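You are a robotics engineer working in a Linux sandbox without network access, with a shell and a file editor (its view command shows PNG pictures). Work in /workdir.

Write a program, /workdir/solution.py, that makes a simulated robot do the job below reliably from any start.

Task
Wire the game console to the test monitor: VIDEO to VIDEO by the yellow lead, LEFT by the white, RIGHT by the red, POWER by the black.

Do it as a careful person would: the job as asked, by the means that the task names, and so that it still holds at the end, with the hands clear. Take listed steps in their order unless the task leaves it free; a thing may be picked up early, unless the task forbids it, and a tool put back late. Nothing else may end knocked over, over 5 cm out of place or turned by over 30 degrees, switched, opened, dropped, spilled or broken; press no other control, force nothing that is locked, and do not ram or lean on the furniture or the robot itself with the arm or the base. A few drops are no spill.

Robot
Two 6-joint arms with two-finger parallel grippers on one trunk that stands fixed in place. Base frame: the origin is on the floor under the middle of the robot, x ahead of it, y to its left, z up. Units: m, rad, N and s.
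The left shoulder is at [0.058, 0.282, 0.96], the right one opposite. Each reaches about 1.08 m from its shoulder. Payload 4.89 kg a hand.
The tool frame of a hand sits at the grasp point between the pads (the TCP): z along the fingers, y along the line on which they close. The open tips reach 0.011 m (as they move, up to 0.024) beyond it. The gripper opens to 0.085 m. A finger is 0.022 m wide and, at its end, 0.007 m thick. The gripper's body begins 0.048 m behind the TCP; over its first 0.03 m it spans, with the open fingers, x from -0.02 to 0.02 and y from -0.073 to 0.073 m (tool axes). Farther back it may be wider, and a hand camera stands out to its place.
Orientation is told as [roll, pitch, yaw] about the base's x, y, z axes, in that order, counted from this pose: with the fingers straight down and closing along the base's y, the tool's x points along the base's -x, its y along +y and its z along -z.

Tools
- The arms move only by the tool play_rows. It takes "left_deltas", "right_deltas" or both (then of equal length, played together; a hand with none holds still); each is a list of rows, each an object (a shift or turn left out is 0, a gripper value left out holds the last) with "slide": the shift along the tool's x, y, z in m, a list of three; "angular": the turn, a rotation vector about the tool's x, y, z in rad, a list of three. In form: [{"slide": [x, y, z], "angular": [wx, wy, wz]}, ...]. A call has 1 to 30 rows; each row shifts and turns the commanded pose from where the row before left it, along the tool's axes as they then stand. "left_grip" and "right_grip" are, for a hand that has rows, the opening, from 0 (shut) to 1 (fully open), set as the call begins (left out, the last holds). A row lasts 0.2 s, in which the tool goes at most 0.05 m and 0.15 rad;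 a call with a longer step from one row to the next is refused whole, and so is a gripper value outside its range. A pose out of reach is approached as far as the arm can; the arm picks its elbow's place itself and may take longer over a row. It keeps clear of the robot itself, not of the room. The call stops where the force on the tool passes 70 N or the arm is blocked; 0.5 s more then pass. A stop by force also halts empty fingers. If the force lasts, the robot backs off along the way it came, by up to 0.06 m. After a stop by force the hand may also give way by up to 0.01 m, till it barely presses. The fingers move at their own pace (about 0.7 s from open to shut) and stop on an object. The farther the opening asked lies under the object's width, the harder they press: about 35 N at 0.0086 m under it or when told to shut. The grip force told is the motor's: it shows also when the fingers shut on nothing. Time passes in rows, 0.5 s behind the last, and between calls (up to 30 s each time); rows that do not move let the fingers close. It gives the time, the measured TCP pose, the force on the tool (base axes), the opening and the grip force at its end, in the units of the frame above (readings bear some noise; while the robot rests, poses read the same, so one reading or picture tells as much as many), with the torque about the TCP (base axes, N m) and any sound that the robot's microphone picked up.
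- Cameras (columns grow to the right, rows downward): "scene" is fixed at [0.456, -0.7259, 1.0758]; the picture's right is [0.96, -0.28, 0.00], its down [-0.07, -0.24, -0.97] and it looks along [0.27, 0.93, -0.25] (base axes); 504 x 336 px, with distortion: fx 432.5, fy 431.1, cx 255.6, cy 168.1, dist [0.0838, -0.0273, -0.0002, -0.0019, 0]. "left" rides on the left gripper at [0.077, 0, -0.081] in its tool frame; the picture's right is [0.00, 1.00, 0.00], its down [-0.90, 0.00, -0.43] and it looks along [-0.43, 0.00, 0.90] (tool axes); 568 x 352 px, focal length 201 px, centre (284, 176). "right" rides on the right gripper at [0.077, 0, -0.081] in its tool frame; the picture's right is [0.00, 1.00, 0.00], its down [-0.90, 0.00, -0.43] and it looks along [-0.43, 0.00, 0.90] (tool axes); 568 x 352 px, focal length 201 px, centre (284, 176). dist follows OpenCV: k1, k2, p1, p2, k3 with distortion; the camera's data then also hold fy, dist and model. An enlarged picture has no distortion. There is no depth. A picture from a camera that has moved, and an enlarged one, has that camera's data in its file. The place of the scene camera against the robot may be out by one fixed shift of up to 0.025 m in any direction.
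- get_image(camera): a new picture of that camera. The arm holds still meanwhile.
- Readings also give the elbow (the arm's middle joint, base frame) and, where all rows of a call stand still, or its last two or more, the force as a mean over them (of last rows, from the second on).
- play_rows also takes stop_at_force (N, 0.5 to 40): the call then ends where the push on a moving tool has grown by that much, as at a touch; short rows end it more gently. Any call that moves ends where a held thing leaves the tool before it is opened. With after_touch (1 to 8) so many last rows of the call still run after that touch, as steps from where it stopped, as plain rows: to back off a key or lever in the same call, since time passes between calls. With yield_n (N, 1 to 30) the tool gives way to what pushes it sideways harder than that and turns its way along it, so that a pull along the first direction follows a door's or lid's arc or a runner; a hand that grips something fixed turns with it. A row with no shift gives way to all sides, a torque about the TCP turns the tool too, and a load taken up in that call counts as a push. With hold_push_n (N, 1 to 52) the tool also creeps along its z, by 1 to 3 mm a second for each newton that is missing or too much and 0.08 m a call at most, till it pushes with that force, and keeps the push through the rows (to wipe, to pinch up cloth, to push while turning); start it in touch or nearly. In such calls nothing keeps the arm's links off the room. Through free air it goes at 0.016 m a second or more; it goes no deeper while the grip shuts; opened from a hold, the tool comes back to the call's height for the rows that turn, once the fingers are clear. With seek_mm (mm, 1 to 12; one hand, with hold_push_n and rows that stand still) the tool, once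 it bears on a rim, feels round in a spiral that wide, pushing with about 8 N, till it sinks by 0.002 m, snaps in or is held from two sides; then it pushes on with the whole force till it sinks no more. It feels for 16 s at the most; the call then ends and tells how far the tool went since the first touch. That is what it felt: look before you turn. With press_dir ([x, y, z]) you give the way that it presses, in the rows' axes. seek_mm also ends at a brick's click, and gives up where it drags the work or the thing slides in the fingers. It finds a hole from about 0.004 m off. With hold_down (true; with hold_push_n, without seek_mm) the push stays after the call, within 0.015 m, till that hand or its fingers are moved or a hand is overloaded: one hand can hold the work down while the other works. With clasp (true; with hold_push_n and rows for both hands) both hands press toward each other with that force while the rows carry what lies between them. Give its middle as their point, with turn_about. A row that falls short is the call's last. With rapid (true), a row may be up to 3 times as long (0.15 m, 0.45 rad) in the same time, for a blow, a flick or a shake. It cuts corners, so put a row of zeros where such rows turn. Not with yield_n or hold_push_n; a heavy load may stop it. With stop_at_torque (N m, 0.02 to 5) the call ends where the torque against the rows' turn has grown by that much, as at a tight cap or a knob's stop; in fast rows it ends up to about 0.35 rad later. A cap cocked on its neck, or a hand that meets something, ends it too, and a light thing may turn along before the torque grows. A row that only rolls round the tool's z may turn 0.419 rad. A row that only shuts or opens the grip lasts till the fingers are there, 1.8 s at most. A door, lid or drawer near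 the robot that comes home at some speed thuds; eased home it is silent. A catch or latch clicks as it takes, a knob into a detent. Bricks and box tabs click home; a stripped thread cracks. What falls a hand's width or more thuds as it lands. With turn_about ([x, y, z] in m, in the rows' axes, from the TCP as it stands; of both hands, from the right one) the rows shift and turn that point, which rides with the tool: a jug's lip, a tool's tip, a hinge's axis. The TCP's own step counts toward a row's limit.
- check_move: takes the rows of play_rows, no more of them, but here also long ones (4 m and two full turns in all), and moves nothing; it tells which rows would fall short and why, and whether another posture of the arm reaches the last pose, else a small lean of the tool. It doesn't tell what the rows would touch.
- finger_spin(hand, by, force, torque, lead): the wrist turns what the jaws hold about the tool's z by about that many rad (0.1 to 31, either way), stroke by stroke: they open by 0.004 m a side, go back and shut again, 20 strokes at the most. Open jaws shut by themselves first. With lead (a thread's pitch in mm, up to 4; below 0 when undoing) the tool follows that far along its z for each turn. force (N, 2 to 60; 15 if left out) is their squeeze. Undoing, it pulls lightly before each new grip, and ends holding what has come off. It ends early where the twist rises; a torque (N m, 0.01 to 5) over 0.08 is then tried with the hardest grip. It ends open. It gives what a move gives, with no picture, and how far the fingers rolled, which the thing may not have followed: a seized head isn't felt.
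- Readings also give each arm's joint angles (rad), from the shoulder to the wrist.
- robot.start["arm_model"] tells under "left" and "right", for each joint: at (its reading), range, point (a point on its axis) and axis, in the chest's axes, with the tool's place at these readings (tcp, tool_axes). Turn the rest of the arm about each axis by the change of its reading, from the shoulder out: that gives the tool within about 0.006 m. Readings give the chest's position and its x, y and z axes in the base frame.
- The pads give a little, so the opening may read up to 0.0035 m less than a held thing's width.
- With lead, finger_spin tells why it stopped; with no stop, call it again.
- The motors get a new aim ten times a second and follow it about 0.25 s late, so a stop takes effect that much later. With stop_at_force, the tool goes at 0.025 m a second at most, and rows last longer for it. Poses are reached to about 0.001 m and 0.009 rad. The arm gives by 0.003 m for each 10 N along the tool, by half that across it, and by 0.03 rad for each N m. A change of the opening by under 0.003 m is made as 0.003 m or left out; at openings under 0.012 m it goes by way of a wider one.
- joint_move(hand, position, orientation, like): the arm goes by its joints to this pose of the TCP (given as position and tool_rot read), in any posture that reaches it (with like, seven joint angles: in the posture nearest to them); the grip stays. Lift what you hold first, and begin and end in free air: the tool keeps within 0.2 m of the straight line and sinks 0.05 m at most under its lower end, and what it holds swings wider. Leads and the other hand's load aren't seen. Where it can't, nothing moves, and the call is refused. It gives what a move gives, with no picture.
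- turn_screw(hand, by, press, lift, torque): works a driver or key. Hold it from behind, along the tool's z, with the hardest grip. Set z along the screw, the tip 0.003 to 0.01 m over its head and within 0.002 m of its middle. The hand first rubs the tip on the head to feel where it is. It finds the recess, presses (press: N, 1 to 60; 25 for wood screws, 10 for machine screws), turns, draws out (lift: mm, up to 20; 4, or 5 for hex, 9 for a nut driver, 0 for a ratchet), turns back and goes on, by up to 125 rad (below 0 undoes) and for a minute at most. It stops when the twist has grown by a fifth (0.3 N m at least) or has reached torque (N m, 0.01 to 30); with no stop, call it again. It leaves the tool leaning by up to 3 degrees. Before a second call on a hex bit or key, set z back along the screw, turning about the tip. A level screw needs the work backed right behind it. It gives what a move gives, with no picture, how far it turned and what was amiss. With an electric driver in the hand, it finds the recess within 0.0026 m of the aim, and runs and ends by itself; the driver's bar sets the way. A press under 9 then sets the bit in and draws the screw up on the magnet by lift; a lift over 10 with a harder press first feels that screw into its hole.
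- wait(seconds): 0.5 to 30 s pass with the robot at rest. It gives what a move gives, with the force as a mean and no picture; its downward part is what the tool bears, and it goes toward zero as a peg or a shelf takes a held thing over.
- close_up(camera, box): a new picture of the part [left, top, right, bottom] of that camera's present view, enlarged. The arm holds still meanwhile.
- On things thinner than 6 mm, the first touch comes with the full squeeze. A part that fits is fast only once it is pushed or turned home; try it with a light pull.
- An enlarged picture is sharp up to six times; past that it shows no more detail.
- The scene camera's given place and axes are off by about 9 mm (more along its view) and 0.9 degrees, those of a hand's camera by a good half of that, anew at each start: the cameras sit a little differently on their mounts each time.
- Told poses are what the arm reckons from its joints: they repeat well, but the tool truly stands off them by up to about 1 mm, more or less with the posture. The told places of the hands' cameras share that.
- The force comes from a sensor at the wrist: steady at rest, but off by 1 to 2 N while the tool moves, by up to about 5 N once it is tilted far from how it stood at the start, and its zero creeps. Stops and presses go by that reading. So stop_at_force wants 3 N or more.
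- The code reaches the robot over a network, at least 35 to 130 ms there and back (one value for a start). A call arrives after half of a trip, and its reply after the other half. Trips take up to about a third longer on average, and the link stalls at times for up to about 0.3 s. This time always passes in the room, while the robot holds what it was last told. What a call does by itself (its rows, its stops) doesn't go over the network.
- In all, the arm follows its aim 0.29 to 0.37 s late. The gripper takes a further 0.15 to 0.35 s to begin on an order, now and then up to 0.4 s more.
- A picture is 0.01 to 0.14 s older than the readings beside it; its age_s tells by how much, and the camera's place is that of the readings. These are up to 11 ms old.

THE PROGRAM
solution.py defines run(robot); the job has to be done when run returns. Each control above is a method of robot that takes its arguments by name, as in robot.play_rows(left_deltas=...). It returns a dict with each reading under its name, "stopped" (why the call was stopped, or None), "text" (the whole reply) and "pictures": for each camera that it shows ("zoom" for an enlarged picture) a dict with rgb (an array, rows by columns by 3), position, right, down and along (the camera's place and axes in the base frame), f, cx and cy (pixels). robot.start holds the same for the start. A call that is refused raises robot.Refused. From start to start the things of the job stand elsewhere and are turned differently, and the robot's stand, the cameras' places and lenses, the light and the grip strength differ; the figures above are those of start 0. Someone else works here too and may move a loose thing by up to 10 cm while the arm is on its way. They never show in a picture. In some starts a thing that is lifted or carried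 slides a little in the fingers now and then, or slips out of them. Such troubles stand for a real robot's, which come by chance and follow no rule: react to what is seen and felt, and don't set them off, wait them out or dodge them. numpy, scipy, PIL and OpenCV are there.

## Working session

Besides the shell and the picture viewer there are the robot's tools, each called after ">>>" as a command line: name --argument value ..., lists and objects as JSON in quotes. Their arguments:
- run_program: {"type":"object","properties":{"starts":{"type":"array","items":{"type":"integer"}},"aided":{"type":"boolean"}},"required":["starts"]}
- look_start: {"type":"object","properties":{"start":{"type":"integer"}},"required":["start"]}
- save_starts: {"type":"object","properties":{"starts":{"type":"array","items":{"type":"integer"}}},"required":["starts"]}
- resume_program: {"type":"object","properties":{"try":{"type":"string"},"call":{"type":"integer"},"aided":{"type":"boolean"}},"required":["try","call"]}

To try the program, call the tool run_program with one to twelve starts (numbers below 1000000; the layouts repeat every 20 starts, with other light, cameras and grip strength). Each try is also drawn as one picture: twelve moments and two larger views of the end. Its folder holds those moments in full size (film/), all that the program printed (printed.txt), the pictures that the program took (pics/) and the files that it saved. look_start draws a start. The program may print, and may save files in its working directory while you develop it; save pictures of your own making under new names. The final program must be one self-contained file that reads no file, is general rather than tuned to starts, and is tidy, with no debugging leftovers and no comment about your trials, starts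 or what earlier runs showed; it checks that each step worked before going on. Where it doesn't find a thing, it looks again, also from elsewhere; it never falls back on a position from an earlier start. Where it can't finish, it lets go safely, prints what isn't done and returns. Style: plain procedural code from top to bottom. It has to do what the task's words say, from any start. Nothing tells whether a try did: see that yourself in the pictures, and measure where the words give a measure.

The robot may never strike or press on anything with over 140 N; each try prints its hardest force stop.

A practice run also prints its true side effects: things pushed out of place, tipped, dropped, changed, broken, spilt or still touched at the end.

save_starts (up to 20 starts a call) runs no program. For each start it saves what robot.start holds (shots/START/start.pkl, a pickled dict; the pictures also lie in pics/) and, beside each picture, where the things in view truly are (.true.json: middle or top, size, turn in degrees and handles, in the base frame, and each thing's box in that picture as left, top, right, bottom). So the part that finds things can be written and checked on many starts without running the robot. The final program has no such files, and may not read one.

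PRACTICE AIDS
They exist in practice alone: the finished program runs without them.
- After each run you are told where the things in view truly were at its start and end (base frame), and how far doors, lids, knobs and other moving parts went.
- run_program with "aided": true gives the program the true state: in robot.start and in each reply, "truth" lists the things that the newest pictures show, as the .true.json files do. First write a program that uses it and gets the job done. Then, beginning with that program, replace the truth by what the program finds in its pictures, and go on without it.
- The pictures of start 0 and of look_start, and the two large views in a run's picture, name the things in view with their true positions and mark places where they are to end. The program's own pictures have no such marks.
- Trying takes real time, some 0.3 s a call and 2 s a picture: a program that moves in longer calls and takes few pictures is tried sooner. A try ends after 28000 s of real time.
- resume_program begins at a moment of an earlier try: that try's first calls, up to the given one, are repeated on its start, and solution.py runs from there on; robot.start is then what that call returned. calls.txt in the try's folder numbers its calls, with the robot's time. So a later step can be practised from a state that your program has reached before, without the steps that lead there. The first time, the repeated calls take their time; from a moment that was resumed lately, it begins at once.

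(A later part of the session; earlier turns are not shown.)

```bash
cd /workdir && for d in runs/022*/*/ runs/022*/; do [ -f $d/debug.txt ] && echo $d && grep -ciE "thud|snag|caught|slip" $d/debug.txt; done; ls runs/022* | head -30
```

```text
runs/022_start425/
0
runs/022_start444/
0
runs/022_start445/
0
runs/022_start446/
0
runs/022_start451/
0
runs/022_start456/
0
runs/022_start425:
calls.log
calls.txt
debug.txt
film
film.png
pics
printed.txt
solution.py
views.pkl

runs/022_start444:
calls.log
calls.txt
debug.txt
film
film.png
pics
printed.txt
solution.py
views.pkl

runs/022_start445:
calls.log
calls.txt
debug.txt
film
film.png
pics
printed.txt
```

```bash
cd /workdir && cp solution.py keep/final_b.py && md5sum solution.py
```

```text
0b809adb67fad714cb462234ba409373  solution.py
```

>>> run_program --starts '[505,500,502,503,506,507,508,511,513,516,518,519]'

```text
start 505: the program ran to its end; ended at 627 s after 409 calls; force stops 0; side effects: none; picture: runs/023_start505/film.png
truly, at the start (base frame, m): white lead middle [0.559, 0.269, 0.743]; white plug middle [0.681, 0.279, 0.746], turned -101.0 degrees; white plug middle [0.663, 0.215, 0.746], turned -101.0 degrees; black lead middle [0.536, 0.126, 0.743]; black plug middle [0.656, 0.133, 0.746], turned -102.0 degrees; black plug middle [0.637, 0.069, 0.746], turned -102.0 degrees; red lead middle [0.538, -0.079, 0.744]; red plug middle [0.654, -0.031, 0.746], turned -80.0 degrees; red plug middle [0.651, -0.094, 0.746], turned -80.0 degrees; yellow lead middle [0.561, -0.164, 0.744]; yellow plug middle [0.675, -0.158, 0.746], turned -106.0 degrees; yellow plug middle [0.67, -0.221, 0.746], turned -102.0 degrees; game console middle [0.802, 0.126, 0.772], turned -87.0 degrees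; test monitor middle [0.815, -0.135, 0.847], turned -90.0 degrees; blue arcade button middle [0.597, 0.494, 0.755], turned -90.0 degrees; black arcade button middle [0.66, 0.496, 0.755], turned -90.0 degrees
truly, at the end (base frame, m): white lead middle [0.633, 0.007, 0.757]; white plug middle [0.739, 0.107, 0.774], turned -90.0 degrees; white plug middle [0.739, -0.091, 0.774], turned -90.0 degrees; black lead middle [0.64, 0.074, 0.757]; black plug middle [0.737, 0.194, 0.774], turned -89.0 degrees; black plug middle [0.736, -0.047, 0.774], turned -91.0 degrees; red lead middle [0.64, -0.058, 0.756]; red plug middle [0.739, 0.063, 0.774], turned -90.0 degrees; red plug middle [0.739, -0.179, 0.774], turned -90.0 degrees; yellow lead middle [0.651, 0.007, 0.763]; yellow plug middle [0.739, 0.151, 0.774], turned -90.0 degrees; yellow plug middle [0.739, -0.135, 0.774], turned -90.0 degrees; test monitor middle [0.815, -0.135, 0.847], turned -90.0 degrees; blue arcade button middle [0.597, 0.494, 0.755], turned -90.0 degrees; black arcade button middle [0.66, 0.496, 0.755], turned -90.0 degrees; yellow arcade button middle [0.535, 0.494, 0.755], turned -90.0 degrees

start 500: the program ran to its end; ended at 545 s after 366 calls; force stops 0; side effects: none; picture: runs/023_start500/film.png
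truly, at the start (base frame, m): white lead middle [0.666, 0.282, 0.743]; white plug middle [0.779, 0.233, 0.746], turned -129.0 degrees; white plug middle [0.733, 0.185, 0.746], turned -129.0 degrees; black lead middle [0.657, 0.134, 0.743]; black plug middle [0.772, 0.098, 0.746], turned -123.0 degrees; black plug middle [0.731, 0.046, 0.746], turned -123.0 degrees; red lead middle [0.646, 0.033, 0.743]; red plug middle [0.758, -0.016, 0.746], turned -129.0 degrees; red plug middle [0.712, -0.064, 0.746], turned -129.0 degrees; yellow lead middle [0.68, -0.232, 0.743]; yellow plug middle [0.795, -0.19, 0.746], turned -85.0 degrees; yellow plug middle [0.794, -0.256, 0.746], turned -85.0 degrees; yellow arcade button middle [0.635, 0.494, 0.755], turned -90.0 degrees; blue arcade button middle [0.697, 0.494, 0.755], turned -90.0 degrees; black arcade button middle [0.76, 0.496, 0.755], turned -90.0 degrees; blue arcade button middle [0.635, 0.558, 0.755], turned -90.0 degrees
truly, at the end (base frame, m): white lead middle [0.726, -0.001, 0.757]; white plug middle [0.839, 0.087, 0.774], turned -90.0 degrees; white plug middle [0.828, -0.094, 0.774], turned -90.0 degrees; black lead middle [0.732, 0.064, 0.756]; black plug middle [0.837, 0.174, 0.774], turned -89.0 degrees; black plug middle [0.825, -0.05, 0.774], turned -90.0 degrees; red lead middle [0.732, -0.067, 0.757]; red plug middle [0.839, 0.043, 0.774], turned -90.0 degrees; red plug middle [0.828, -0.182, 0.774], turned -90.0 degrees; yellow lead middle [0.741, -0.004, 0.763]; yellow plug middle [0.839, 0.131, 0.774], turned -90.0 degrees; yellow plug middle [0.828, -0.138, 0.774], turned -90.0 degrees; test monitor middle [0.905, -0.138, 0.847], turned -90.0 degrees; contact rubber middle [0.789, -0.454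, 0.756], turned -90.0 degrees; blue arcade button middle [0.697, 0.494, 0.755], turned -90.0 degrees; game console middle [0.916, 0.109, 0.772], turned -90.0 degrees

start 502: the program ran to its end; ended at 598 s after 394 calls; force stops 0; side effects: none; picture: runs/023_start502/film.png
truly, at the start (base frame, m): white lead middle [0.536, 0.269, 0.743]; white plug middle [0.624, 0.353, 0.746], turned -62.0 degrees; white plug middle [0.65, 0.292, 0.746], turned -62.0 degrees; black lead middle [0.495, 0.148, 0.744]; black plug middle [0.59, 0.222, 0.746], turned -68.0 degrees; black plug middle [0.609, 0.158, 0.746], turned -67.0 degrees; red lead middle [0.501, 0.096, 0.744]; red plug middle [0.623, 0.072, 0.746], turned -116.0 degrees; red plug middle [0.587, 0.017, 0.746], turned -116.0 degrees; yellow lead middle [0.531, -0.124, 0.743]; yellow plug middle [0.654, -0.116, 0.746], turned -101.0 degrees; yellow plug middle [0.635, -0.18, 0.746], turned -101.0 degrees; test monitor middle [0.765, -0.035, 0.847], turned -90.0 degrees; yellow arcade button middle [0.485, 0.594, 0.755], turned -90.0 degrees; blue arcade button middle [0.547, 0.594, 0.755], turned -90.0 degrees; black arcade button middle [0.61, 0.596, 0.755], turned -90.0 degrees
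truly, at the end (base frame, m): white lead middle [0.581, 0.102, 0.758]; white plug middle [0.689, 0.193, 0.774], turned -90.0 degrees; white plug middle [0.689, 0.009, 0.774], turned -91.0 degrees; black lead middle [0.588, 0.165, 0.756]; black plug middle [0.687, 0.281, 0.774], turned -90.0 degrees; black plug middle [0.686, 0.053, 0.774], turned -90.0 degrees; red lead middle [0.588, 0.036, 0.757]; red plug middle [0.689, 0.149, 0.774], turned -90.0 degrees; red plug middle [0.689, -0.079, 0.774], turned -90.0 degrees; yellow lead middle [0.597, 0.1, 0.76]; yellow plug middle [0.689, 0.237, 0.774], turned -90.0 degrees; yellow plug middle [0.689, -0.035, 0.774], turned -90.0 degrees; test monitor middle [0.765, -0.035, 0.847], turned -90.0 degrees; contact rubber middle [0.639, -0.354, 0.756], turned -90.0 degrees; blue arcade button middle [0.547, 0.594, 0.755], turned -90.0 degrees; game console middle [0.766, 0.215, 0.772], turned -90.0 degrees

start 503: the program ran to its end; ended at 558 s after 372 calls; force stops 0; side effects: none; picture: runs/023_start503/film.png
truly, at the start (base frame, m): white lead middle [0.631, 0.236, 0.743]; white plug middle [0.739, 0.294, 0.746], turned -77.0 degrees; white plug middle [0.748, 0.228, 0.746], turned -77.0 degrees; black lead middle [0.648, 0.13, 0.743]; black plug middle [0.768, 0.132, 0.746], turned -105.0 degrees; black plug middle [0.745, 0.069, 0.746], turned -105.0 degrees; red lead middle [0.658, -0.043, 0.743]; red plug middle [0.781, -0.033, 0.746], turned -100.0 degrees; red plug middle [0.763, -0.097, 0.746], turned -100.0 degrees; yellow lead middle [0.664, -0.23, 0.743]; yellow plug middle [0.778, -0.186, 0.746], turned -84.0 degrees; yellow plug middle [0.779, -0.253, 0.746], turned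 -84.0 degrees; yellow arcade button middle [0.635, 0.544, 0.755], turned -90.0 degrees; blue arcade button middle [0.697, 0.544, 0.755], turned -90.0 degrees; black arcade button middle [0.76, 0.546, 0.755], turned -90.0 degrees; test monitor middle [0.915, -0.085, 0.847], turned -90.0 degrees
truly, at the end (base frame, m): white lead middle [0.731, 0.051, 0.757]; white plug middle [0.839, 0.143, 0.774], turned -90.0 degrees; white plug middle [0.839, -0.041, 0.774], turned -90.0 degrees; black lead middle [0.738, 0.115, 0.756]; black plug middle [0.837, 0.231, 0.774], turned -89.0 degrees; black plug middle [0.836, 0.003, 0.774], turned -90.0 degrees; red lead middle [0.737, -0.015, 0.757]; red plug middle [0.839, 0.099, 0.774], turned -90.0 degrees; red plug middle [0.839, -0.129, 0.774], turned -90.0 degrees; yellow lead middle [0.746, 0.05, 0.763]; yellow plug middle [0.839, 0.187, 0.774], turned -90.0 degrees; yellow plug middle [0.839, -0.085, 0.774], turned -90.0 degrees; test monitor middle [0.915, -0.085, 0.847], turned -90.0 degrees; contact rubber middle [0.789, -0.404, 0.756], turned -90.0 degrees; blue arcade button middle [0.697, 0.544, 0.755], turned -90.0 degrees; game console middle [0.916, 0.165, 0.772], turned -90.0 degrees

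start 506: the program ran to its end; ended at 570 s after 384 calls; force stops 0; side effects: none; picture: runs/023_start506/film.png
truly, at the start (base frame, m): white lead middle [0.517, 0.327, 0.743]; white plug middle [0.637, 0.302, 0.746], turned -117.0 degrees; white plug middle [0.602, 0.246, 0.746], turned -117.0 degrees; black lead middle [0.49, 0.101, 0.743]; black plug middle [0.599, 0.15, 0.746], turned -81.0 degrees; black plug middle [0.603, 0.084, 0.746], turned -81.0 degrees; red lead middle [0.525, -0.027, 0.743]; red plug middle [0.625, 0.04, 0.746], turned -73.0 degrees; red plug middle [0.644, -0.024, 0.746], turned -71.0 degrees; yellow lead middle [0.525, -0.053, 0.745]; yellow plug middle [0.65, -0.081, 0.746], turned -114.0 degrees; yellow plug middle [0.603, -0.133, 0.746], turned -116.0 degrees; test monitor middle [0.765, -0.035, 0.847], turned -90.0 degrees; yellow arcade button middle [0.485, 0.594, 0.755], turned -90.0 degrees; blue arcade button middle [0.547, 0.594, 0.755], turned -90.0 degrees; black arcade button middle [0.61, 0.596, 0.755], turned -90.0 degrees
truly, at the end (base frame, m): white lead middle [0.58, 0.097, 0.757]; white plug middle [0.689, 0.185, 0.774], turned -90.0 degrees; white plug middle [0.689, 0.009, 0.774], turned -90.0 degrees; black lead middle [0.586, 0.163, 0.756]; black plug middle [0.687, 0.273, 0.774], turned -89.0 degrees; black plug middle [0.686, 0.053, 0.774], turned -91.0 degrees; red lead middle [0.586, 0.03, 0.757]; red plug middle [0.689, 0.141, 0.774], turned -89.0 degrees; red plug middle [0.688, -0.079, 0.774], turned -91.0 degrees; yellow lead middle [0.594, 0.098, 0.762]; yellow plug middle [0.689, 0.229, 0.774], turned -90.0 degrees; yellow plug middle [0.689, -0.035, 0.774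], turned -90.0 degrees; test monitor middle [0.765, -0.035, 0.847], turned -90.0 degrees; contact rubber middle [0.639, -0.354, 0.756], turned -90.0 degrees; game console middle [0.766, 0.207, 0.772], turned -90.0 degrees; blue arcade button middle [0.547, 0.594, 0.755], turned -90.0 degrees

start 507: the program ran to its end; ended at 553 s after 372 calls; force stops 0; side effects: none; picture: runs/023_start507/film.png
truly, at the start (base frame, m): white lead middle [0.55, 0.295, 0.743]; white plug middle [0.672, 0.302, 0.746], turned -102.0 degrees; white plug middle [0.652, 0.238, 0.746], turned -102.0 degrees; black lead middle [0.568, 0.057, 0.743]; black plug middle [0.648, 0.148, 0.746], turned -58.0 degrees; black plug middle [0.678, 0.089, 0.746], turned -57.0 degrees; red lead middle [0.528, 0.034, 0.744]; red plug middle [0.645, -0.021, 0.746], turned -126.0 degrees; red plug middle [0.594, -0.049, 0.746], turned -120.0 degrees; yellow lead middle [0.502, -0.15, 0.743]; yellow plug middle [0.613, -0.096, 0.746], turned -79.0 degrees; yellow plug middle [0.619, -0.162, 0.746], turned -79.0 degrees; test monitor middle [0.815, -0.085, 0.847], turned -90.0 degrees; contact rubber middle [0.689, -0.404, 0.756], turned -90.0 degrees; pad circuit board middle [0.75, -0.442, 0.758], turned -90.0 degrees; black arcade button middle [0.66, 0.546, 0.755], turned -90.0 degrees
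truly, at the end (base frame, m): white lead middle [0.633, 0.056, 0.757]; white plug middle [0.739, 0.154, 0.774], turned -90.0 degrees; white plug middle [0.739, -0.041, 0.774], turned -90.0 degrees; black lead middle [0.64, 0.121, 0.756]; black plug middle [0.737, 0.242, 0.774], turned -90.0 degrees; black plug middle [0.736, 0.003, 0.774], turned -90.0 degrees; red lead middle [0.639, -0.009, 0.757]; red plug middle [0.739, 0.11, 0.774], turned -90.0 degrees; red plug middle [0.739, -0.129, 0.774], turned -90.0 degrees; yellow lead middle [0.65, 0.055, 0.763]; yellow plug middle [0.739, 0.198, 0.774], turned -90.0 degrees; yellow plug middle [0.738, -0.085, 0.774], turned -90.0 degrees; test monitor middle [0.815, -0.085, 0.847], turned -90.0 degrees; contact rubber middle [0.689, -0.404, 0.756], turned -90.0 degrees; blue arcade button middle [0.597, 0.544, 0.755], turned -90.0 degrees; game console middle [0.816, 0.176, 0.772], turned -90.0 degrees

start 508: the program ran to its end; ended at 654 s after 427 calls; force stops 0; side effects: none; picture: runs/023_start508/film.png
truly, at the start (base frame, m): white lead middle [0.531, 0.207, 0.743]; white plug middle [0.653, 0.204, 0.746], turned -107.0 degrees; white plug middle [0.629, 0.143, 0.746], turned -107.0 degrees; black lead middle [0.574, 0.09, 0.744]; black plug middle [0.693, 0.069, 0.746], turned -119.0 degrees; black plug middle [0.656, 0.014, 0.746], turned -119.0 degrees; red lead middle [0.448, 0.042, 0.74]; red plug middle [0.569, 0.055, 0.746], turned -99.0 degrees; red plug middle [0.553, -0.009, 0.746], turned -99.0 degrees; yellow lead middle [0.518, -0.113, 0.743]; yellow plug middle [0.637, -0.085, 0.746], turned -92.0 degrees; yellow plug middle [0.629, -0.151, 0.746], turned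 -92.0 degrees; test monitor middle [0.815, -0.135, 0.847], turned -90.0 degrees; contact rubber middle [0.689, -0.454, 0.756], turned -90.0 degrees; black arcade button middle [0.66, 0.496, 0.755], turned -90.0 degrees; game console middle [0.815, 0.115, 0.772], turned -90.0 degrees
truly, at the end (base frame, m): white lead middle [0.631, 0.001, 0.757]; white plug middle [0.739, 0.093, 0.774], turned -90.0 degrees; white plug middle [0.739, -0.091, 0.774], turned -90.0 degrees; black lead middle [0.638, 0.064, 0.756]; black plug middle [0.737, 0.181, 0.774], turned -90.0 degrees; black plug middle [0.736, -0.046, 0.774], turned -91.0 degrees; red lead middle [0.637, -0.065, 0.757]; red plug middle [0.739, 0.049, 0.774], turned -90.0 degrees; red plug middle [0.739, -0.179, 0.774], turned -90.0 degrees; yellow lead middle [0.649, 0.005, 0.764]; yellow plug middle [0.739, 0.137, 0.774], turned -90.0 degrees; yellow plug middle [0.739, -0.135, 0.774], turned -90.0 degrees; test monitor middle [0.815, -0.135, 0.847], turned -90.0 degrees; contact rubber middle [0.689, -0.454, 0.756], turned -90.0 degrees; blue arcade button middle [0.597, 0.494, 0.755], turned -90.0 degrees; game console middle [0.816, 0.115, 0.772], turned -90.0 degrees

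start 511: the program ran to its end; ended at 652 s after 418 calls; force stops 0; side effects: none; picture: runs/023_start511/film.png
truly, at the start (base frame, m): white lead middle [0.662, 0.348, 0.743]; white plug middle [0.783, 0.328, 0.746], turned -114.0 degrees; white plug middle [0.751, 0.271, 0.746], turned -114.0 degrees; black lead middle [0.679, 0.141, 0.743]; black plug middle [0.8, 0.135, 0.746], turned -108.0 degrees; black plug middle [0.773, 0.074, 0.746], turned -108.0 degrees; red lead middle [0.657, -0.004, 0.744]; red plug middle [0.789, 0.031, 0.746], turned -87.0 degrees; red plug middle [0.754, -0.043, 0.746], turned -87.0 degrees; yellow lead middle [0.666, -0.093, 0.744]; yellow plug middle [0.786, -0.109, 0.746], turned -112.0 degrees; yellow plug middle [0.758, -0.169, 0.746], turned -113.0 degrees
truly, at the end (base frame, m): white lead middle [0.731, 0.051, 0.757]; white plug middle [0.839, 0.143, 0.774], turned -90.0 degrees; white plug middle [0.839, -0.041, 0.774], turned -90.0 degrees; black lead middle [0.738, 0.117, 0.756]; black plug middle [0.837, 0.231, 0.774], turned -89.0 degrees; black plug middle [0.836, 0.003, 0.774], turned -90.0 degrees; red lead middle [0.737, -0.017, 0.757]; red plug middle [0.839, 0.099, 0.774], turned -90.0 degrees; red plug middle [0.839, -0.129, 0.774], turned -90.0 degrees; yellow lead middle [0.746, 0.052, 0.762]; yellow plug middle [0.839, 0.187, 0.774], turned -90.0 degrees; yellow plug middle [0.839, -0.085, 0.774], turned -90.0 degrees; test monitor middle [0.915, -0.085, 0.847], turned -90.0 degrees; contact rubber middle [0.789, -0.404, 0.756], turned -90.0 degrees; blue arcade button middle [0.697, 0.544, 0.755], turned -90.0 degrees; game console middle [0.916, 0.165, 0.772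], turned -90.0 degrees

start 513: the program ran to its end; ended at 634 s after 404 calls; force stops 0; side effects: none; picture: runs/023_start513/film.png
truly, at the start (base frame, m): white lead middle [0.509, 0.068, 0.744]; white plug middle [0.623, 0.079, 0.746], turned -101.0 degrees; white plug middle [0.621, 0.018, 0.746], turned -103.0 degrees; black lead middle [0.578, 0.035, 0.743]; black plug middle [0.698, 0.005, 0.746], turned -118.0 degrees; black plug middle [0.655, -0.048, 0.746], turned -119.0 degrees; red lead middle [0.574, -0.072, 0.743]; red plug middle [0.693, -0.1, 0.746], turned -118.0 degrees; red plug middle [0.657, -0.155, 0.746], turned -118.0 degrees; yellow lead middle [0.529, -0.324, 0.743]; yellow plug middle [0.63, -0.254, 0.746], turned -71.0 degrees; yellow plug middle [0.646, -0.318, 0.746], turned -71.0 degrees; test monitor middle [0.805, -0.193, 0.847], turned -89.0 degrees; game console middle [0.807, 0.064, 0.772], turned -88.0 degrees; blue arcade button middle [0.597, 0.444, 0.755], turned -90.0 degrees; contact rubber middle [0.689, -0.504, 0.756], turned -90.0 degrees
truly, at the end (base frame, m): white lead middle [0.627, -0.053, 0.757]; white plug middle [0.739, 0.043, 0.774], turned -90.0 degrees; white plug middle [0.728, -0.149, 0.774], turned -89.0 degrees; black lead middle [0.634, 0.014, 0.757]; black plug middle [0.737, 0.131, 0.774], turned -89.0 degrees; black plug middle [0.726, -0.105, 0.774], turned -90.0 degrees; red lead middle [0.635, -0.118, 0.756]; red plug middle [0.739, -0.001, 0.774], turned -90.0 degrees; red plug middle [0.729, -0.237, 0.774], turned -90.0 degrees; yellow lead middle [0.645, -0.05, 0.762]; yellow plug middle [0.739, 0.087, 0.774], turned -90.0 degrees; yellow plug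 middle [0.729, -0.193, 0.774], turned -90.0 degrees; test monitor middle [0.805, -0.193, 0.847], turned -89.0 degrees; contact rubber middle [0.689, -0.504, 0.756], turned -90.0 degrees; game console middle [0.816, 0.065, 0.772], turned -90.0 degrees; blue arcade button middle [0.597, 0.444, 0.755], turned -90.0 degrees

start 516: the program ran to its end; ended at 569 s after 379 calls; force stops 0; side effects: none; picture: runs/023_start516/film.png
truly, at the start (base frame, m): white lead middle [0.61, 0.157, 0.744]; white plug middle [0.698, 0.243, 0.746], turned -62.0 degrees; white plug middle [0.724, 0.183, 0.746], turned -61.0 degrees; black lead middle [0.58, 0.085, 0.743]; black plug middle [0.692, 0.127, 0.747], turned -85.0 degrees; black plug middle [0.694, 0.062, 0.746], turned -85.0 degrees; red lead middle [0.534, -0.002, 0.742]; red plug middle [0.657, -0.008, 0.746], turned -108.0 degrees; red plug middle [0.63, -0.068, 0.746], turned -109.0 degrees; yellow lead middle [0.592, -0.197, 0.743]; yellow plug middle [0.703, -0.146, 0.746], turned -81.0 degrees; yellow plug middle [0.708, -0.212, 0.746], turned -80.0 degrees; yellow arcade button middle [0.585, 0.494, 0.755], turned -90.0 degrees; blue arcade button middle [0.647, 0.494, 0.755], turned -90.0 degrees; test monitor middle [0.865, -0.135, 0.847], turned -90.0 degrees; black arcade button middle [0.71, 0.496, 0.755], turned -90.0 degrees
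truly, at the end (base frame, m): white lead middle [0.681, 0.0, 0.757]; white plug middle [0.789, 0.093, 0.774], turned -90.0 degrees; white plug middle [0.789, -0.091, 0.774], turned -90.0 degrees; black lead middle [0.688, 0.066, 0.757]; black plug middle [0.787, 0.181, 0.774], turned -90.0 degrees; black plug middle [0.786, -0.047, 0.774], turned -90.0 degrees; red lead middle [0.688, -0.065, 0.756]; red plug middle [0.789, 0.049, 0.774], turned -90.0 degrees; red plug middle [0.789, -0.179, 0.774], turned -90.0 degrees; yellow lead middle [0.697, 0.0, 0.763]; yellow plug middle [0.789, 0.138, 0.774], turned -90.0 degrees; yellow plug middle [0.788, -0.135, 0.774], turned -90.0 degrees; test monitor middle [0.865, -0.135, 0.847], turned -90.0 degrees; contact rubber middle [0.739, -0.454, 0.756], turned -90.0 degrees; game console middle [0.866, 0.116, 0.772], turned -90.0 degrees; blue arcade button middle [0.647, 0.494, 0.755], turned -90.0 degrees

start 518: the program ran to its end; ended at 522 s after 351 calls; force stops 0; side effects: none; picture: runs/023_start518/film.png
truly, at the start (base frame, m): white lead middle [0.571, 0.047, 0.744]; white plug middle [0.69, 0.076, 0.746], turned -91.0 degrees; white plug middle [0.683, 0.01, 0.746], turned -91.0 degrees; black lead middle [0.563, -0.001, 0.743]; black plug middle [0.674, 0.044, 0.746], turned -84.0 degrees; black plug middle [0.676, -0.022, 0.746], turned -84.0 degrees; red lead middle [0.512, -0.127, 0.743]; red plug middle [0.634, -0.113, 0.746], turned -99.0 degrees; red plug middle [0.618, -0.178, 0.746], turned -99.0 degrees; yellow lead middle [0.564, -0.242, 0.743]; yellow plug middle [0.685, -0.266, 0.746], turned -116.0 degrees; yellow plug middle [0.65, -0.322, 0.746], turned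 -116.0 degrees; test monitor middle [0.815, -0.185, 0.847], turned -90.0 degrees; contact rubber middle [0.689, -0.504, 0.756], turned -90.0 degrees; ribbed rest middle [0.72, -0.542, 0.747], turned -90.0 degrees; pad circuit board middle [0.75, -0.542, 0.758], turned -90.0 degrees
truly, at the end (base frame, m): white lead middle [0.631, -0.055, 0.756]; white plug middle [0.739, 0.036, 0.774], turned -90.0 degrees; white plug middle [0.739, -0.141, 0.774], turned -90.0 degrees; black lead middle [0.636, 0.014, 0.757]; black plug middle [0.737, 0.124, 0.774], turned -90.0 degrees; black plug middle [0.736, -0.097, 0.774], turned -90.0 degrees; red lead middle [0.636, -0.118, 0.758]; red plug middle [0.739, -0.008, 0.774], turned -90.0 degrees; red plug middle [0.739, -0.229, 0.774], turned -90.0 degrees; yellow lead middle [0.645, -0.054, 0.762]; yellow plug middle [0.739, 0.08, 0.774], turned -90.0 degrees; yellow plug middle [0.739, -0.185, 0.774], turned -90.0 degrees; test monitor middle [0.815, -0.185, 0.847], turned -90.0 degrees; contact rubber middle [0.689, -0.504, 0.756], turned -90.0 degrees; game console middle [0.816, 0.058, 0.772], turned -90.0 degrees; blue arcade button middle [0.597, 0.444, 0.755], turned -90.0 degrees

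start 519: the program ran to its end; ended at 754 s after 475 calls; force stops 0; side effects: none; picture: runs/023_start519/film.png
truly, at the start (base frame, m): white lead middle [0.534, 0.189, 0.743]; white plug middle [0.653, 0.219, 0.746], turned -91.0 degrees; white plug middle [0.645, 0.153, 0.746], turned -91.0 degrees; black lead middle [0.568, 0.007, 0.743]; black plug middle [0.674, 0.065, 0.746], turned -77.0 degrees; black plug middle [0.683, -0.001, 0.746], turned -77.0 degrees; red lead middle [0.562, -0.084, 0.743]; red plug middle [0.678, -0.046, 0.746], turned -87.0 degrees; red plug middle [0.676, -0.112, 0.746], turned -87.0 degrees; yellow lead middle [0.517, -0.196, 0.743]; yellow plug middle [0.64, -0.188, 0.746], turned -102.0 degrees; yellow plug middle [0.62, -0.252, 0.746], turned -102.0 degrees; test monitor middle [0.815, -0.135, 0.847], turned -90.0 degrees; blue arcade button middle [0.597, 0.494, 0.755], turned -90.0 degrees; black arcade button middle [0.66, 0.496, 0.755], turned -90.0 degrees; yellow arcade button middle [0.535, 0.494, 0.755], turned -90.0 degrees
truly, at the end (base frame, m): white lead middle [0.631, 0.0, 0.758]; white plug middle [0.739, 0.091, 0.774], turned -90.0 degrees; white plug middle [0.739, -0.091, 0.774], turned -90.0 degrees; black lead middle [0.638, 0.062, 0.756]; black plug middle [0.737, 0.179, 0.774], turned -89.0 degrees; black plug middle [0.736, -0.047, 0.774], turned -90.0 degrees; red lead middle [0.637, -0.066, 0.757]; red plug middle [0.739, 0.047, 0.774], turned -90.0 degrees; red plug middle [0.739, -0.179, 0.774], turned -90.0 degrees; yellow lead middle [0.646, -0.001, 0.76]; yellow plug middle [0.739, 0.135, 0.774], turned -90.0 degrees; yellow plug middle [0.739, -0.135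, 0.774], turned -90.0 degrees; contact rubber middle [0.689, -0.454, 0.756], turned -90.0 degrees; test monitor middle [0.815, -0.135, 0.847], turned -90.0 degrees; game console middle [0.816, 0.113, 0.772], turned -90.0 degrees; ribbed rest middle [0.72, -0.492, 0.747], turned -90.0 degrees
```

```bash
cd /workdir; for d in runs/023_*; do echo "$d printed: $(wc -c < $d/printed.txt) : $(head -c 300 $d/printed.txt)"; cmp $d/solution.py solution.py; done
```

```text
runs/023_start500 printed: 0 : 
runs/023_start502 printed: 0 : 
runs/023_start503 printed: 0 : 
runs/023_start505 printed: 0 : 
runs/023_start506 printed: 0 : 
runs/023_start507 printed: 0 : 
runs/023_start508 printed: 0 : 
runs/023_start511 printed: 0 : 
runs/023_start513 printed: 0 : 
runs/023_start516 printed: 0 : 
runs/023_start518 printed: 0 : 
runs/023_start519 printed: 0 : 
```

View /workdir/runs/023_start519/film.png

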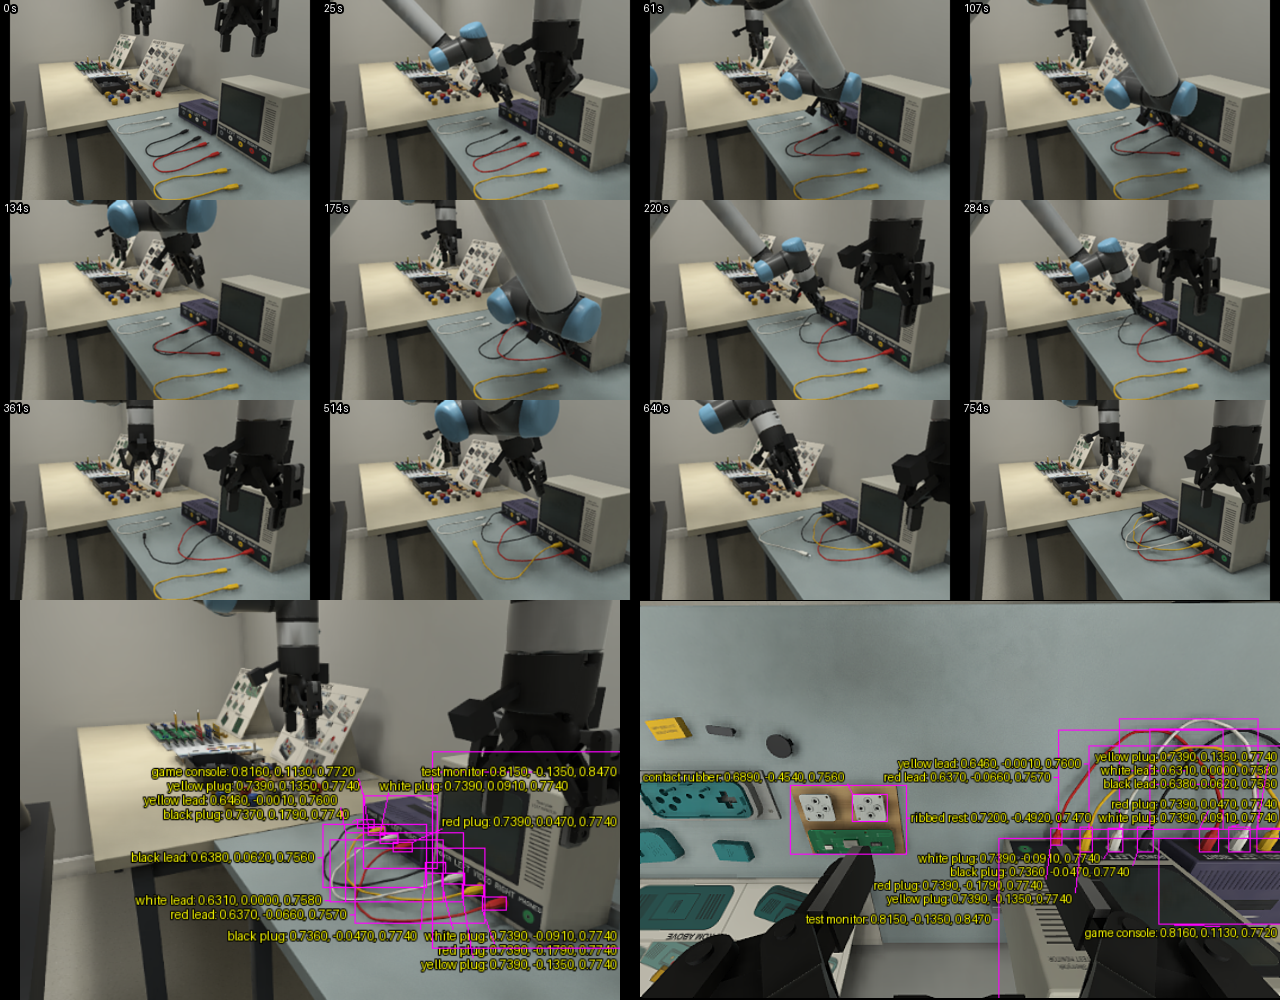

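>>> run_program --starts '[501,504,509,510,512,514,515,517]'

```text
start 501: the program ran to its end; ended at 582 s after 370 calls; force stops 0; side effects: none; picture: runs/024_start501/film.png
truly, at the start (base frame, m): white lead middle [0.633, 0.294, 0.743]; white plug middle [0.754, 0.273, 0.746], turned -115.0 degrees; white plug middle [0.721, 0.216, 0.746], turned -115.0 degrees; black lead middle [0.633, 0.119, 0.743]; black plug middle [0.749, 0.152, 0.746], turned -89.0 degrees; black plug middle [0.743, 0.086, 0.746], turned -89.0 degrees; red lead middle [0.583, -0.04, 0.743]; red plug middle [0.704, -0.018, 0.746], turned -95.0 degrees; red plug middle [0.693, -0.083, 0.746], turned -95.0 degrees; yellow lead middle [0.59, -0.159, 0.743]; yellow plug middle [0.71, -0.132, 0.746], turned -93.0 degrees; yellow plug middle [0.701, -0.198, 0.746], turned -93.0 degrees; test monitor middle [0.865, -0.085, 0.847], turned -90.0 degrees; yellow arcade button middle [0.585, 0.544, 0.755], turned -90.0 degrees; contact rubber middle [0.739, -0.404, 0.756], turned -90.0 degrees; blue arcade button middle [0.647, 0.544, 0.755], turned -90.0 degrees
truly, at the end (base frame, m): white lead middle [0.68, 0.049, 0.758]; white plug middle [0.789, 0.137, 0.774], turned -90.0 degrees; white plug middle [0.789, -0.041, 0.774], turned -90.0 degrees; black lead middle [0.687, 0.113, 0.756]; black plug middle [0.787, 0.225, 0.774], turned -89.0 degrees; black plug middle [0.786, 0.003, 0.774], turned -91.0 degrees; red lead middle [0.686, -0.017, 0.757]; red plug middle [0.789, 0.093, 0.774], turned -90.0 degrees; red plug middle [0.789, -0.129, 0.774], turned -90.0 degrees; yellow lead middle [0.695, 0.047, 0.76]; yellow plug middle [0.789, 0.181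, 0.774], turned -89.0 degrees; yellow plug middle [0.789, -0.085, 0.774], turned -90.0 degrees; test monitor middle [0.865, -0.085, 0.847], turned -90.0 degrees; contact rubber middle [0.739, -0.404, 0.756], turned -90.0 degrees; blue arcade button middle [0.647, 0.544, 0.755], turned -90.0 degrees; game console middle [0.866, 0.159, 0.772], turned -90.0 degrees

start 504: the program ran to its end; ended at 622 s after 408 calls; force stops 0; side effects: none; picture: runs/024_start504/film.png
truly, at the start (base frame, m): white lead middle [0.527, 0.087, 0.743]; white plug middle [0.631, 0.15, 0.746], turned -74.0 degrees; white plug middle [0.645, 0.085, 0.746], turned -77.0 degrees; black lead middle [0.494, -0.009, 0.743]; black plug middle [0.607, 0.037, 0.746], turned -85.0 degrees; black plug middle [0.606, -0.029, 0.746], turned -84.0 degrees; red lead middle [0.488, -0.171, 0.743]; red plug middle [0.571, -0.08, 0.746], turned -58.0 degrees; red plug middle [0.601, -0.139, 0.746], turned -58.0 degrees; yellow lead middle [0.449, -0.294, 0.743]; yellow plug middle [0.538, -0.211, 0.746], turned -62.0 degrees; yellow plug middle [0.564, -0.272, 0.746], turned -62.0 degrees; test monitor middle [0.765, -0.185, 0.847], turned -90.0 degrees; contact rubber middle [0.639, -0.504, 0.756], turned -90.0 degrees; yellow arcade button middle [0.485, 0.444, 0.755], turned -90.0 degrees; blue arcade button middle [0.547, 0.444, 0.755], turned -90.0 degrees
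truly, at the end (base frame, m): white lead middle [0.583, -0.056, 0.758]; white plug middle [0.689, 0.042, 0.774], turned -90.0 degrees; white plug middle [0.689, -0.141, 0.774], turned -90.0 degrees; black lead middle [0.587, 0.017, 0.757]; black plug middle [0.687, 0.13, 0.774], turned -90.0 degrees; black plug middle [0.686, -0.097, 0.774], turned -90.0 degrees; red lead middle [0.588, -0.116, 0.756]; red plug middle [0.689, -0.002, 0.774], turned -90.0 degrees; red plug middle [0.689, -0.229, 0.774], turned -90.0 degrees; yellow lead middle [0.597, -0.05, 0.76]; yellow plug middle [0.689, 0.086, 0.774], turned -89.0 degrees; yellow plug middle [0.689, -0.185, 0.774], turned -90.0 degrees; test monitor middle [0.765, -0.185, 0.847], turned -90.0 degrees; contact rubber middle [0.639, -0.504, 0.756], turned -90.0 degrees; blue arcade button middle [0.547, 0.444, 0.755], turned -90.0 degrees; game console middle [0.766, 0.064, 0.772], turned -90.0 degrees

start 509: the program ran to its end; ended at 543 s after 361 calls; force stops 0; side effects: none; picture: runs/024_start509/film.png
truly, at the start (base frame, m): white lead middle [0.532, 0.277, 0.743]; white plug middle [0.645, 0.232, 0.746], turned -127.0 degrees; white plug middle [0.601, 0.183, 0.746], turned -127.0 degrees; black lead middle [0.572, 0.11, 0.743]; black plug middle [0.692, 0.103, 0.746], turned -109.0 degrees; black plug middle [0.665, 0.043, 0.746], turned -109.0 degrees; red lead middle [0.51, -0.041, 0.743]; red plug middle [0.629, -0.011, 0.746], turned -91.0 degrees; red plug middle [0.621, -0.077, 0.746], turned -91.0 degrees; yellow lead middle [0.585, -0.159, 0.743]; yellow plug middle [0.706, -0.14, 0.746], turned -96.0 degrees; yellow plug middle [0.693, -0.205, 0.746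], turned -96.0 degrees; blue arcade button middle [0.597, 0.544, 0.755], turned -90.0 degrees; black arcade button middle [0.66, 0.546, 0.755], turned -90.0 degrees; yellow arcade button middle [0.535, 0.544, 0.755], turned -90.0 degrees; steel thumb nut middle [0.719, 0.566, 0.746], turned -90.0 degrees
truly, at the end (base frame, m): white lead middle [0.631, 0.051, 0.757]; white plug middle [0.739, 0.143, 0.774], turned -90.0 degrees; white plug middle [0.739, -0.041, 0.774], turned -90.0 degrees; black lead middle [0.638, 0.116, 0.756]; black plug middle [0.737, 0.231, 0.774], turned -90.0 degrees; black plug middle [0.736, 0.003, 0.774], turned -90.0 degrees; red lead middle [0.637, -0.015, 0.757]; red plug middle [0.739, 0.099, 0.774], turned -90.0 degrees; red plug middle [0.739, -0.129, 0.774], turned -90.0 degrees; yellow lead middle [0.646, 0.05, 0.763]; yellow plug middle [0.739, 0.187, 0.774], turned -90.0 degrees; yellow plug middle [0.739, -0.085, 0.774], turned -90.0 degrees; test monitor middle [0.815, -0.085, 0.847], turned -90.0 degrees; contact rubber middle [0.689, -0.404, 0.756], turned -90.0 degrees; blue arcade button middle [0.597, 0.544, 0.755], turned -90.0 degrees; game console middle [0.816, 0.165, 0.772], turned -90.0 degrees

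start 510: the program ran to its end; ended at 601 s after 388 calls; force stops 0; side effects: none; picture: runs/024_start510/film.png
truly, at the start (base frame, m): white lead middle [0.533, 0.216, 0.743]; white plug middle [0.647, 0.261, 0.746], turned -84.0 degrees; white plug middle [0.648, 0.195, 0.746], turned -84.0 degrees; black lead middle [0.541, 0.086, 0.743]; black plug middle [0.658, 0.116, 0.746], turned -91.0 degrees; black plug middle [0.65, 0.05, 0.746], turned -91.0 degrees; red lead middle [0.526, -0.014, 0.743]; red plug middle [0.648, -0.003, 0.746], turned -100.0 degrees; red plug middle [0.631, -0.067, 0.746], turned -100.0 degrees; yellow lead middle [0.589, -0.254, 0.743]; yellow plug middle [0.687, -0.18, 0.746], turned -68.0 degrees; yellow plug middle [0.706, -0.244, 0.746], turned -68.0 degrees; test monitor middle [0.803, -0.094, 0.847], turned -91.0 degrees; game console middle [0.796, 0.156, 0.772], turned -90.0 degrees; blue arcade button middle [0.597, 0.544, 0.755], turned -90.0 degrees; black arcade button middle [0.66, 0.546, 0.755], turned -90.0 degrees
truly, at the end (base frame, m): white lead middle [0.626, 0.046, 0.758]; white plug middle [0.739, 0.133, 0.774], turned -90.0 degrees; white plug middle [0.728, -0.049, 0.774], turned -91.0 degrees; black lead middle [0.632, 0.111, 0.757]; black plug middle [0.737, 0.221, 0.774], turned -89.0 degrees; black plug middle [0.726, -0.005, 0.774], turned -92.0 degrees; red lead middle [0.631, -0.022, 0.756]; red plug middle [0.739, 0.089, 0.774], turned -90.0 degrees; red plug middle [0.726, -0.137, 0.774], turned -91.0 degrees; yellow lead middle [0.641, 0.044, 0.76]; yellow plug middle [0.739, 0.177, 0.774], turned -90.0 degrees; yellow plug middle [0.727, -0.093, 0.774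], turned -91.0 degrees; test monitor middle [0.803, -0.094, 0.847], turned -91.0 degrees; contact rubber middle [0.689, -0.404, 0.756], turned -90.0 degrees; game console middle [0.816, 0.155, 0.772], turned -90.0 degrees; ribbed rest middle [0.72, -0.442, 0.747], turned -90.0 degrees

start 512: the program ran to its end; ended at 635 s after 391 calls; force stops 0; side effects: none; picture: runs/024_start512/film.png
truly, at the start (base frame, m): white lead middle [0.58, 0.197, 0.743]; white plug middle [0.702, 0.187, 0.746], turned -110.0 degrees; white plug middle [0.674, 0.127, 0.746], turned -110.0 degrees; black lead middle [0.525, 0.0, 0.743]; black plug middle [0.634, 0.052, 0.746], turned -80.0 degrees; black plug middle [0.64, -0.014, 0.746], turned -80.0 degrees; red lead middle [0.542, -0.116, 0.743]; red plug middle [0.665, -0.115, 0.746], turned -105.0 degrees; red plug middle [0.642, -0.177, 0.746], turned -105.0 degrees; yellow lead middle [0.464, -0.257, 0.741]; yellow plug middle [0.584, -0.234, 0.746], turned -94.0 degrees; yellow plug middle [0.573, -0.3, 0.746], turned -94.0 degrees; black arcade button middle [0.66, 0.446, 0.755], turned -90.0 degrees; ball top middle [0.778, 0.458, 0.756], turned -90.0 degrees; steel thumb nut middle [0.719, 0.466, 0.746], turned -90.0 degrees; blue arcade button middle [0.597, 0.444, 0.755], turned -90.0 degrees
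truly, at the end (base frame, m): white lead middle [0.631, -0.048, 0.758]; white plug middle [0.739, 0.043, 0.774], turned -90.0 degrees; white plug middle [0.739, -0.141, 0.774], turned -90.0 degrees; black lead middle [0.638, 0.016, 0.756]; black plug middle [0.737, 0.131, 0.774], turned -89.0 degrees; black plug middle [0.736, -0.096, 0.774], turned -91.0 degrees; red lead middle [0.638, -0.113, 0.757]; red plug middle [0.739, -0.001, 0.774], turned -90.0 degrees; red plug middle [0.739, -0.229, 0.774], turned -90.0 degrees; yellow lead middle [0.647, -0.05, 0.76]; yellow plug middle [0.739, 0.087, 0.774], turned -90.0 degrees; yellow plug middle [0.739, -0.185, 0.774], turned -91.0 degrees; test monitor middle [0.815, -0.185, 0.847], turned -90.0 degrees; contact rubber middle [0.689, -0.504, 0.756], turned -90.0 degrees; blue arcade button middle [0.597, 0.444, 0.755], turned -90.0 degrees; game console middle [0.816, 0.065, 0.772], turned -90.0 degrees

start 514: the program ran to its end; ended at 620 s after 404 calls; force stops 0; side effects: none; picture: runs/024_start514/film.png
truly, at the start (base frame, m): white lead middle [0.609, 0.13, 0.743]; white plug middle [0.693, 0.215, 0.746], turned -66.0 degrees; white plug middle [0.732, 0.147, 0.746], turned -64.0 degrees; black lead middle [0.575, 0.1, 0.744]; black plug middle [0.696, 0.09, 0.746], turned -110.0 degrees; black plug middle [0.666, 0.031, 0.746], turned -111.0 degrees; red lead middle [0.586, -0.096, 0.743]; red plug middle [0.7, -0.051, 0.746], turned -84.0 degrees; red plug middle [0.701, -0.118, 0.746], turned -84.0 degrees; yellow lead middle [0.573, -0.253, 0.743]; yellow plug middle [0.696, -0.253, 0.746], turned -105.0 degrees; yellow plug middle [0.673, -0.315, 0.746],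 turned -105.0 degrees; test monitor middle [0.848, -0.185, 0.847], turned -90.0 degrees; yellow arcade button middle [0.585, 0.444, 0.755], turned -90.0 degrees; blue arcade button middle [0.647, 0.444, 0.755], turned -90.0 degrees
truly, at the end (base frame, m): white lead middle [0.672, -0.048, 0.757]; white plug middle [0.789, 0.036, 0.774], turned -90.0 degrees; white plug middle [0.772, -0.14, 0.774], turned -90.0 degrees; black lead middle [0.678, 0.016, 0.757]; black plug middle [0.787, 0.124, 0.774], turned -89.0 degrees; black plug middle [0.77, -0.096, 0.774], turned -91.0 degrees; red lead middle [0.678, -0.115, 0.756]; red plug middle [0.789, -0.008, 0.774], turned -90.0 degrees; red plug middle [0.771, -0.228, 0.774], turned -91.0 degrees; yellow lead middle [0.686, -0.05, 0.762]; yellow plug middle [0.789, 0.08, 0.774], turned -90.0 degrees; yellow plug middle [0.772, -0.184, 0.774], turned -90.0 degrees; test monitor middle [0.848, -0.185, 0.847], turned -90.0 degrees; contact rubber middle [0.739, -0.504, 0.756], turned -90.0 degrees; blue arcade button middle [0.647, 0.444, 0.755], turned -90.0 degrees; game console middle [0.866, 0.058, 0.772], turned -90.0 degrees

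start 515: the program ran to its end; ended at 557 s after 363 calls; force stops 0; side effects: none; picture: runs/024_start515/film.png
truly, at the start (base frame, m): white lead middle [0.506, 0.329, 0.743]; white plug middle [0.626, 0.308, 0.746], turned -115.0 degrees; white plug middle [0.593, 0.251, 0.746], turned -115.0 degrees; black lead middle [0.487, 0.234, 0.743]; black plug middle [0.601, 0.196, 0.746], turned -124.0 degrees; black plug middle [0.558, 0.144, 0.746], turned -124.0 degrees; red lead middle [0.505, 0.035, 0.743]; red plug middle [0.626, 0.058, 0.746], turned -94.0 degrees; red plug middle [0.615, -0.007, 0.746], turned -94.0 degrees; yellow lead middle [0.477, -0.188, 0.743]; yellow plug middle [0.569, -0.107, 0.746], turned -64.0 degrees; yellow plug middle [0.592, -0.168, 0.746], turned -64.0 degrees; test monitor middle [0.765, -0.035, 0.847], turned -90.0 degrees; contact rubber middle [0.639, -0.354, 0.756], turned -90.0 degrees; pad circuit board middle [0.7, -0.392, 0.758], turned -90.0 degrees; ribbed rest middle [0.67, -0.392, 0.747], turned -90.0 degrees
truly, at the end (base frame, m): white lead middle [0.581, 0.102, 0.758]; white plug middle [0.689, 0.193, 0.774], turned -90.0 degrees; white plug middle [0.689, 0.009, 0.774], turned -90.0 degrees; black lead middle [0.588, 0.166, 0.757]; black plug middle [0.687, 0.281, 0.774], turned -89.0 degrees; black plug middle [0.686, 0.053, 0.774], turned -90.0 degrees; red lead middle [0.588, 0.035, 0.756]; red plug middle [0.689, 0.149, 0.774], turned -90.0 degrees; red plug middle [0.688, -0.079, 0.774], turned -90.0 degrees; yellow lead middle [0.597, 0.1, 0.76]; yellow plug middle [0.689, 0.237, 0.774], turned -90.0 degrees; yellow plug middle [0.688, -0.035, 0.774], turned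 -90.0 degrees; test monitor middle [0.765, -0.035, 0.847], turned -90.0 degrees; contact rubber middle [0.639, -0.354, 0.756], turned -90.0 degrees; blue arcade button middle [0.547, 0.594, 0.755], turned -90.0 degrees; game console middle [0.766, 0.215, 0.772], turned -90.0 degrees

start 517: the program ran to its end; ended at 622 s after 413 calls; force stops 0; side effects: none; picture: runs/024_start517/film.png
truly, at the start (base frame, m): white lead middle [0.453, 0.248, 0.743]; white plug middle [0.57, 0.284, 0.746], turned -88.0 degrees; white plug middle [0.566, 0.218, 0.746], turned -88.0 degrees; black lead middle [0.513, 0.135, 0.743]; black plug middle [0.632, 0.154, 0.746], turned -97.0 degrees; black plug middle [0.618, 0.089, 0.746], turned -96.0 degrees; red lead middle [0.469, 0.022, 0.743]; red plug middle [0.593, 0.045, 0.746], turned -93.0 degrees; red plug middle [0.576, -0.016, 0.746], turned -93.0 degrees; yellow lead middle [0.495, -0.079, 0.743]; yellow plug middle [0.617, -0.088, 0.746], turned -110.0 degrees; yellow plug middle [0.589, -0.148, 0.746], turned -110.0 degrees; test monitor middle [0.749, -0.042, 0.847], turned -88.0 degrees; blue arcade button middle [0.547, 0.594, 0.755], turned -90.0 degrees; yellow arcade button middle [0.485, 0.594, 0.755], turned -90.0 degrees; contact rubber middle [0.639, -0.354, 0.756], turned -90.0 degrees
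truly, at the end (base frame, m): white lead middle [0.574, 0.1, 0.756]; white plug middle [0.689, 0.193, 0.774], turned -90.0 degrees; white plug middle [0.672, 0.0, 0.774], turned -89.0 degrees; black lead middle [0.581, 0.166, 0.756]; black plug middle [0.687, 0.281, 0.774], turned -90.0 degrees; black plug middle [0.668, 0.044, 0.774], turned -89.0 degrees; red lead middle [0.582, 0.032, 0.757]; red plug middle [0.689, 0.149, 0.774], turned -89.0 degrees; red plug middle [0.674, -0.088, 0.774], turned -89.0 degrees; yellow lead middle [0.592, 0.097, 0.763]; yellow plug middle [0.689, 0.237, 0.774], turned -90.0 degrees; yellow plug middle [0.673, -0.044, 0.774], turned -89.0 degrees; test monitor middle [0.75, -0.042, 0.847], turned -88.0 degrees; contact rubber middle [0.639, -0.354, 0.756], turned -90.0 degrees; blue arcade button middle [0.547, 0.594, 0.755], turned -90.0 degrees; game console middle [0.766, 0.215, 0.772], turned -90.0 degrees
```

```bash
cd /workdir; for d in runs/024_*; do echo "$d printed: $(wc -c < $d/printed.txt)"; cmp $d/solution.py solution.py; done; cmp solution.py keep/final_b.py && echo same; ls runs/024_start517/film; python3 - <<'E'
from PIL import Image
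import glob
ds=sorted(glob.glob('runs/023_*')+glob.glob('runs/024_*'))
W,H=336,224
m=Image.new('RGB',(W*5,H*4))
for i,d in enumerate(ds):
    im=Image.open(d+'/film.png')
    w,h=im.size
    m.paste(im.crop((int(w*.758),int(h*.4),int(w*.992),int(h*.6))).resize((W,H),Image.LANCZOS),(i%5*W,i//5*H))
m.save('tmp/ends.png')
E
sed -n 1,40p solution.py; grep -nE "#" solution.py | grep -iE "start [0-9]|trial|run [0-9]|earlier|practice" 
```

```text
runs/024_start501 printed: 0
runs/024_start504 printed: 0
runs/024_start509 printed: 0
runs/024_start510 printed: 0
runs/024_start512 printed: 0
runs/024_start514 printed: 0
runs/024_start515 printed: 0
runs/024_start517 printed: 0
same
00_0s.png
01_24s.png
02_62s.png
03_95s.png
04_125s.png
05_163s.png
06_217s.png
07_269s.png
08_341s.png
09_422s.png
10_525s.png
11_622s.png
"""Wire the game console to the test monitor with the four leads.

The hands' cameras find the two socket rows and are calibrated on them. Then, round by round, the bench is surveyed,
every lead is traced from plug to plug, and one step is taken: a plug is pushed home, laid down within the other hand's
reach, or drawn to a free place by its cord. A plug counts as home once it has snapped in and the pictures agree.
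"""
from itertools import combinations

import cv2
import numpy as np
from scipy import ndimage
from scipy.optimize import least_squares
from scipy.spatial.transform import Rotation

HANDS = ("left", "right")
SIDE = {"left": 1.0, "right": -1.0}
OTHER = {"left": "right", "right": "left"}
UP = np.array([0.0, 0.0, 1.0])

# The gripper. "Tip" is the point between the ends of the nearly shut fingers.
TIP = 0.0235
FULL_OPENING = 0.085
LEAN = 0.45
IMAGE_SIZE = np.array([568.0, 352.0])

# The devices: ring colours and their places along the panel, to the left as one faces it.
SOCKETS = {
    "console": {"black": 0.066, "yellow": 0.022, "white": -0.022, "red": -0.066},
    "monitor": {"black": 0.088, "white": 0.044, "yellow": 0.0, "red": -0.044, "green": -0.088},
}
DEVICE_SIZE = {"console": (0.13, 0.21, 0.064), "monitor": (0.13, 0.23, 0.215)}
SOCKET_HEIGHT = 0.034
RING_RADIUS = 0.009
RING_TINTS = {"red": (1, -1, 0), "yellow": (0, 1, -1), "green": (-1, 1, 0), "white": (0, 0, 1), "black": (0, 0, 1)}

# The leads. A plug's pose is x, y, z of its body's middle, its heading and its pitch.
COLOURS = ("yellow", "red", "black", "white")
ENDS = [(colour, device) for colour in COLOURS for device in SOCKETS]
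PLUG_RADIUS = 0.006
NOSE = 0.014
```

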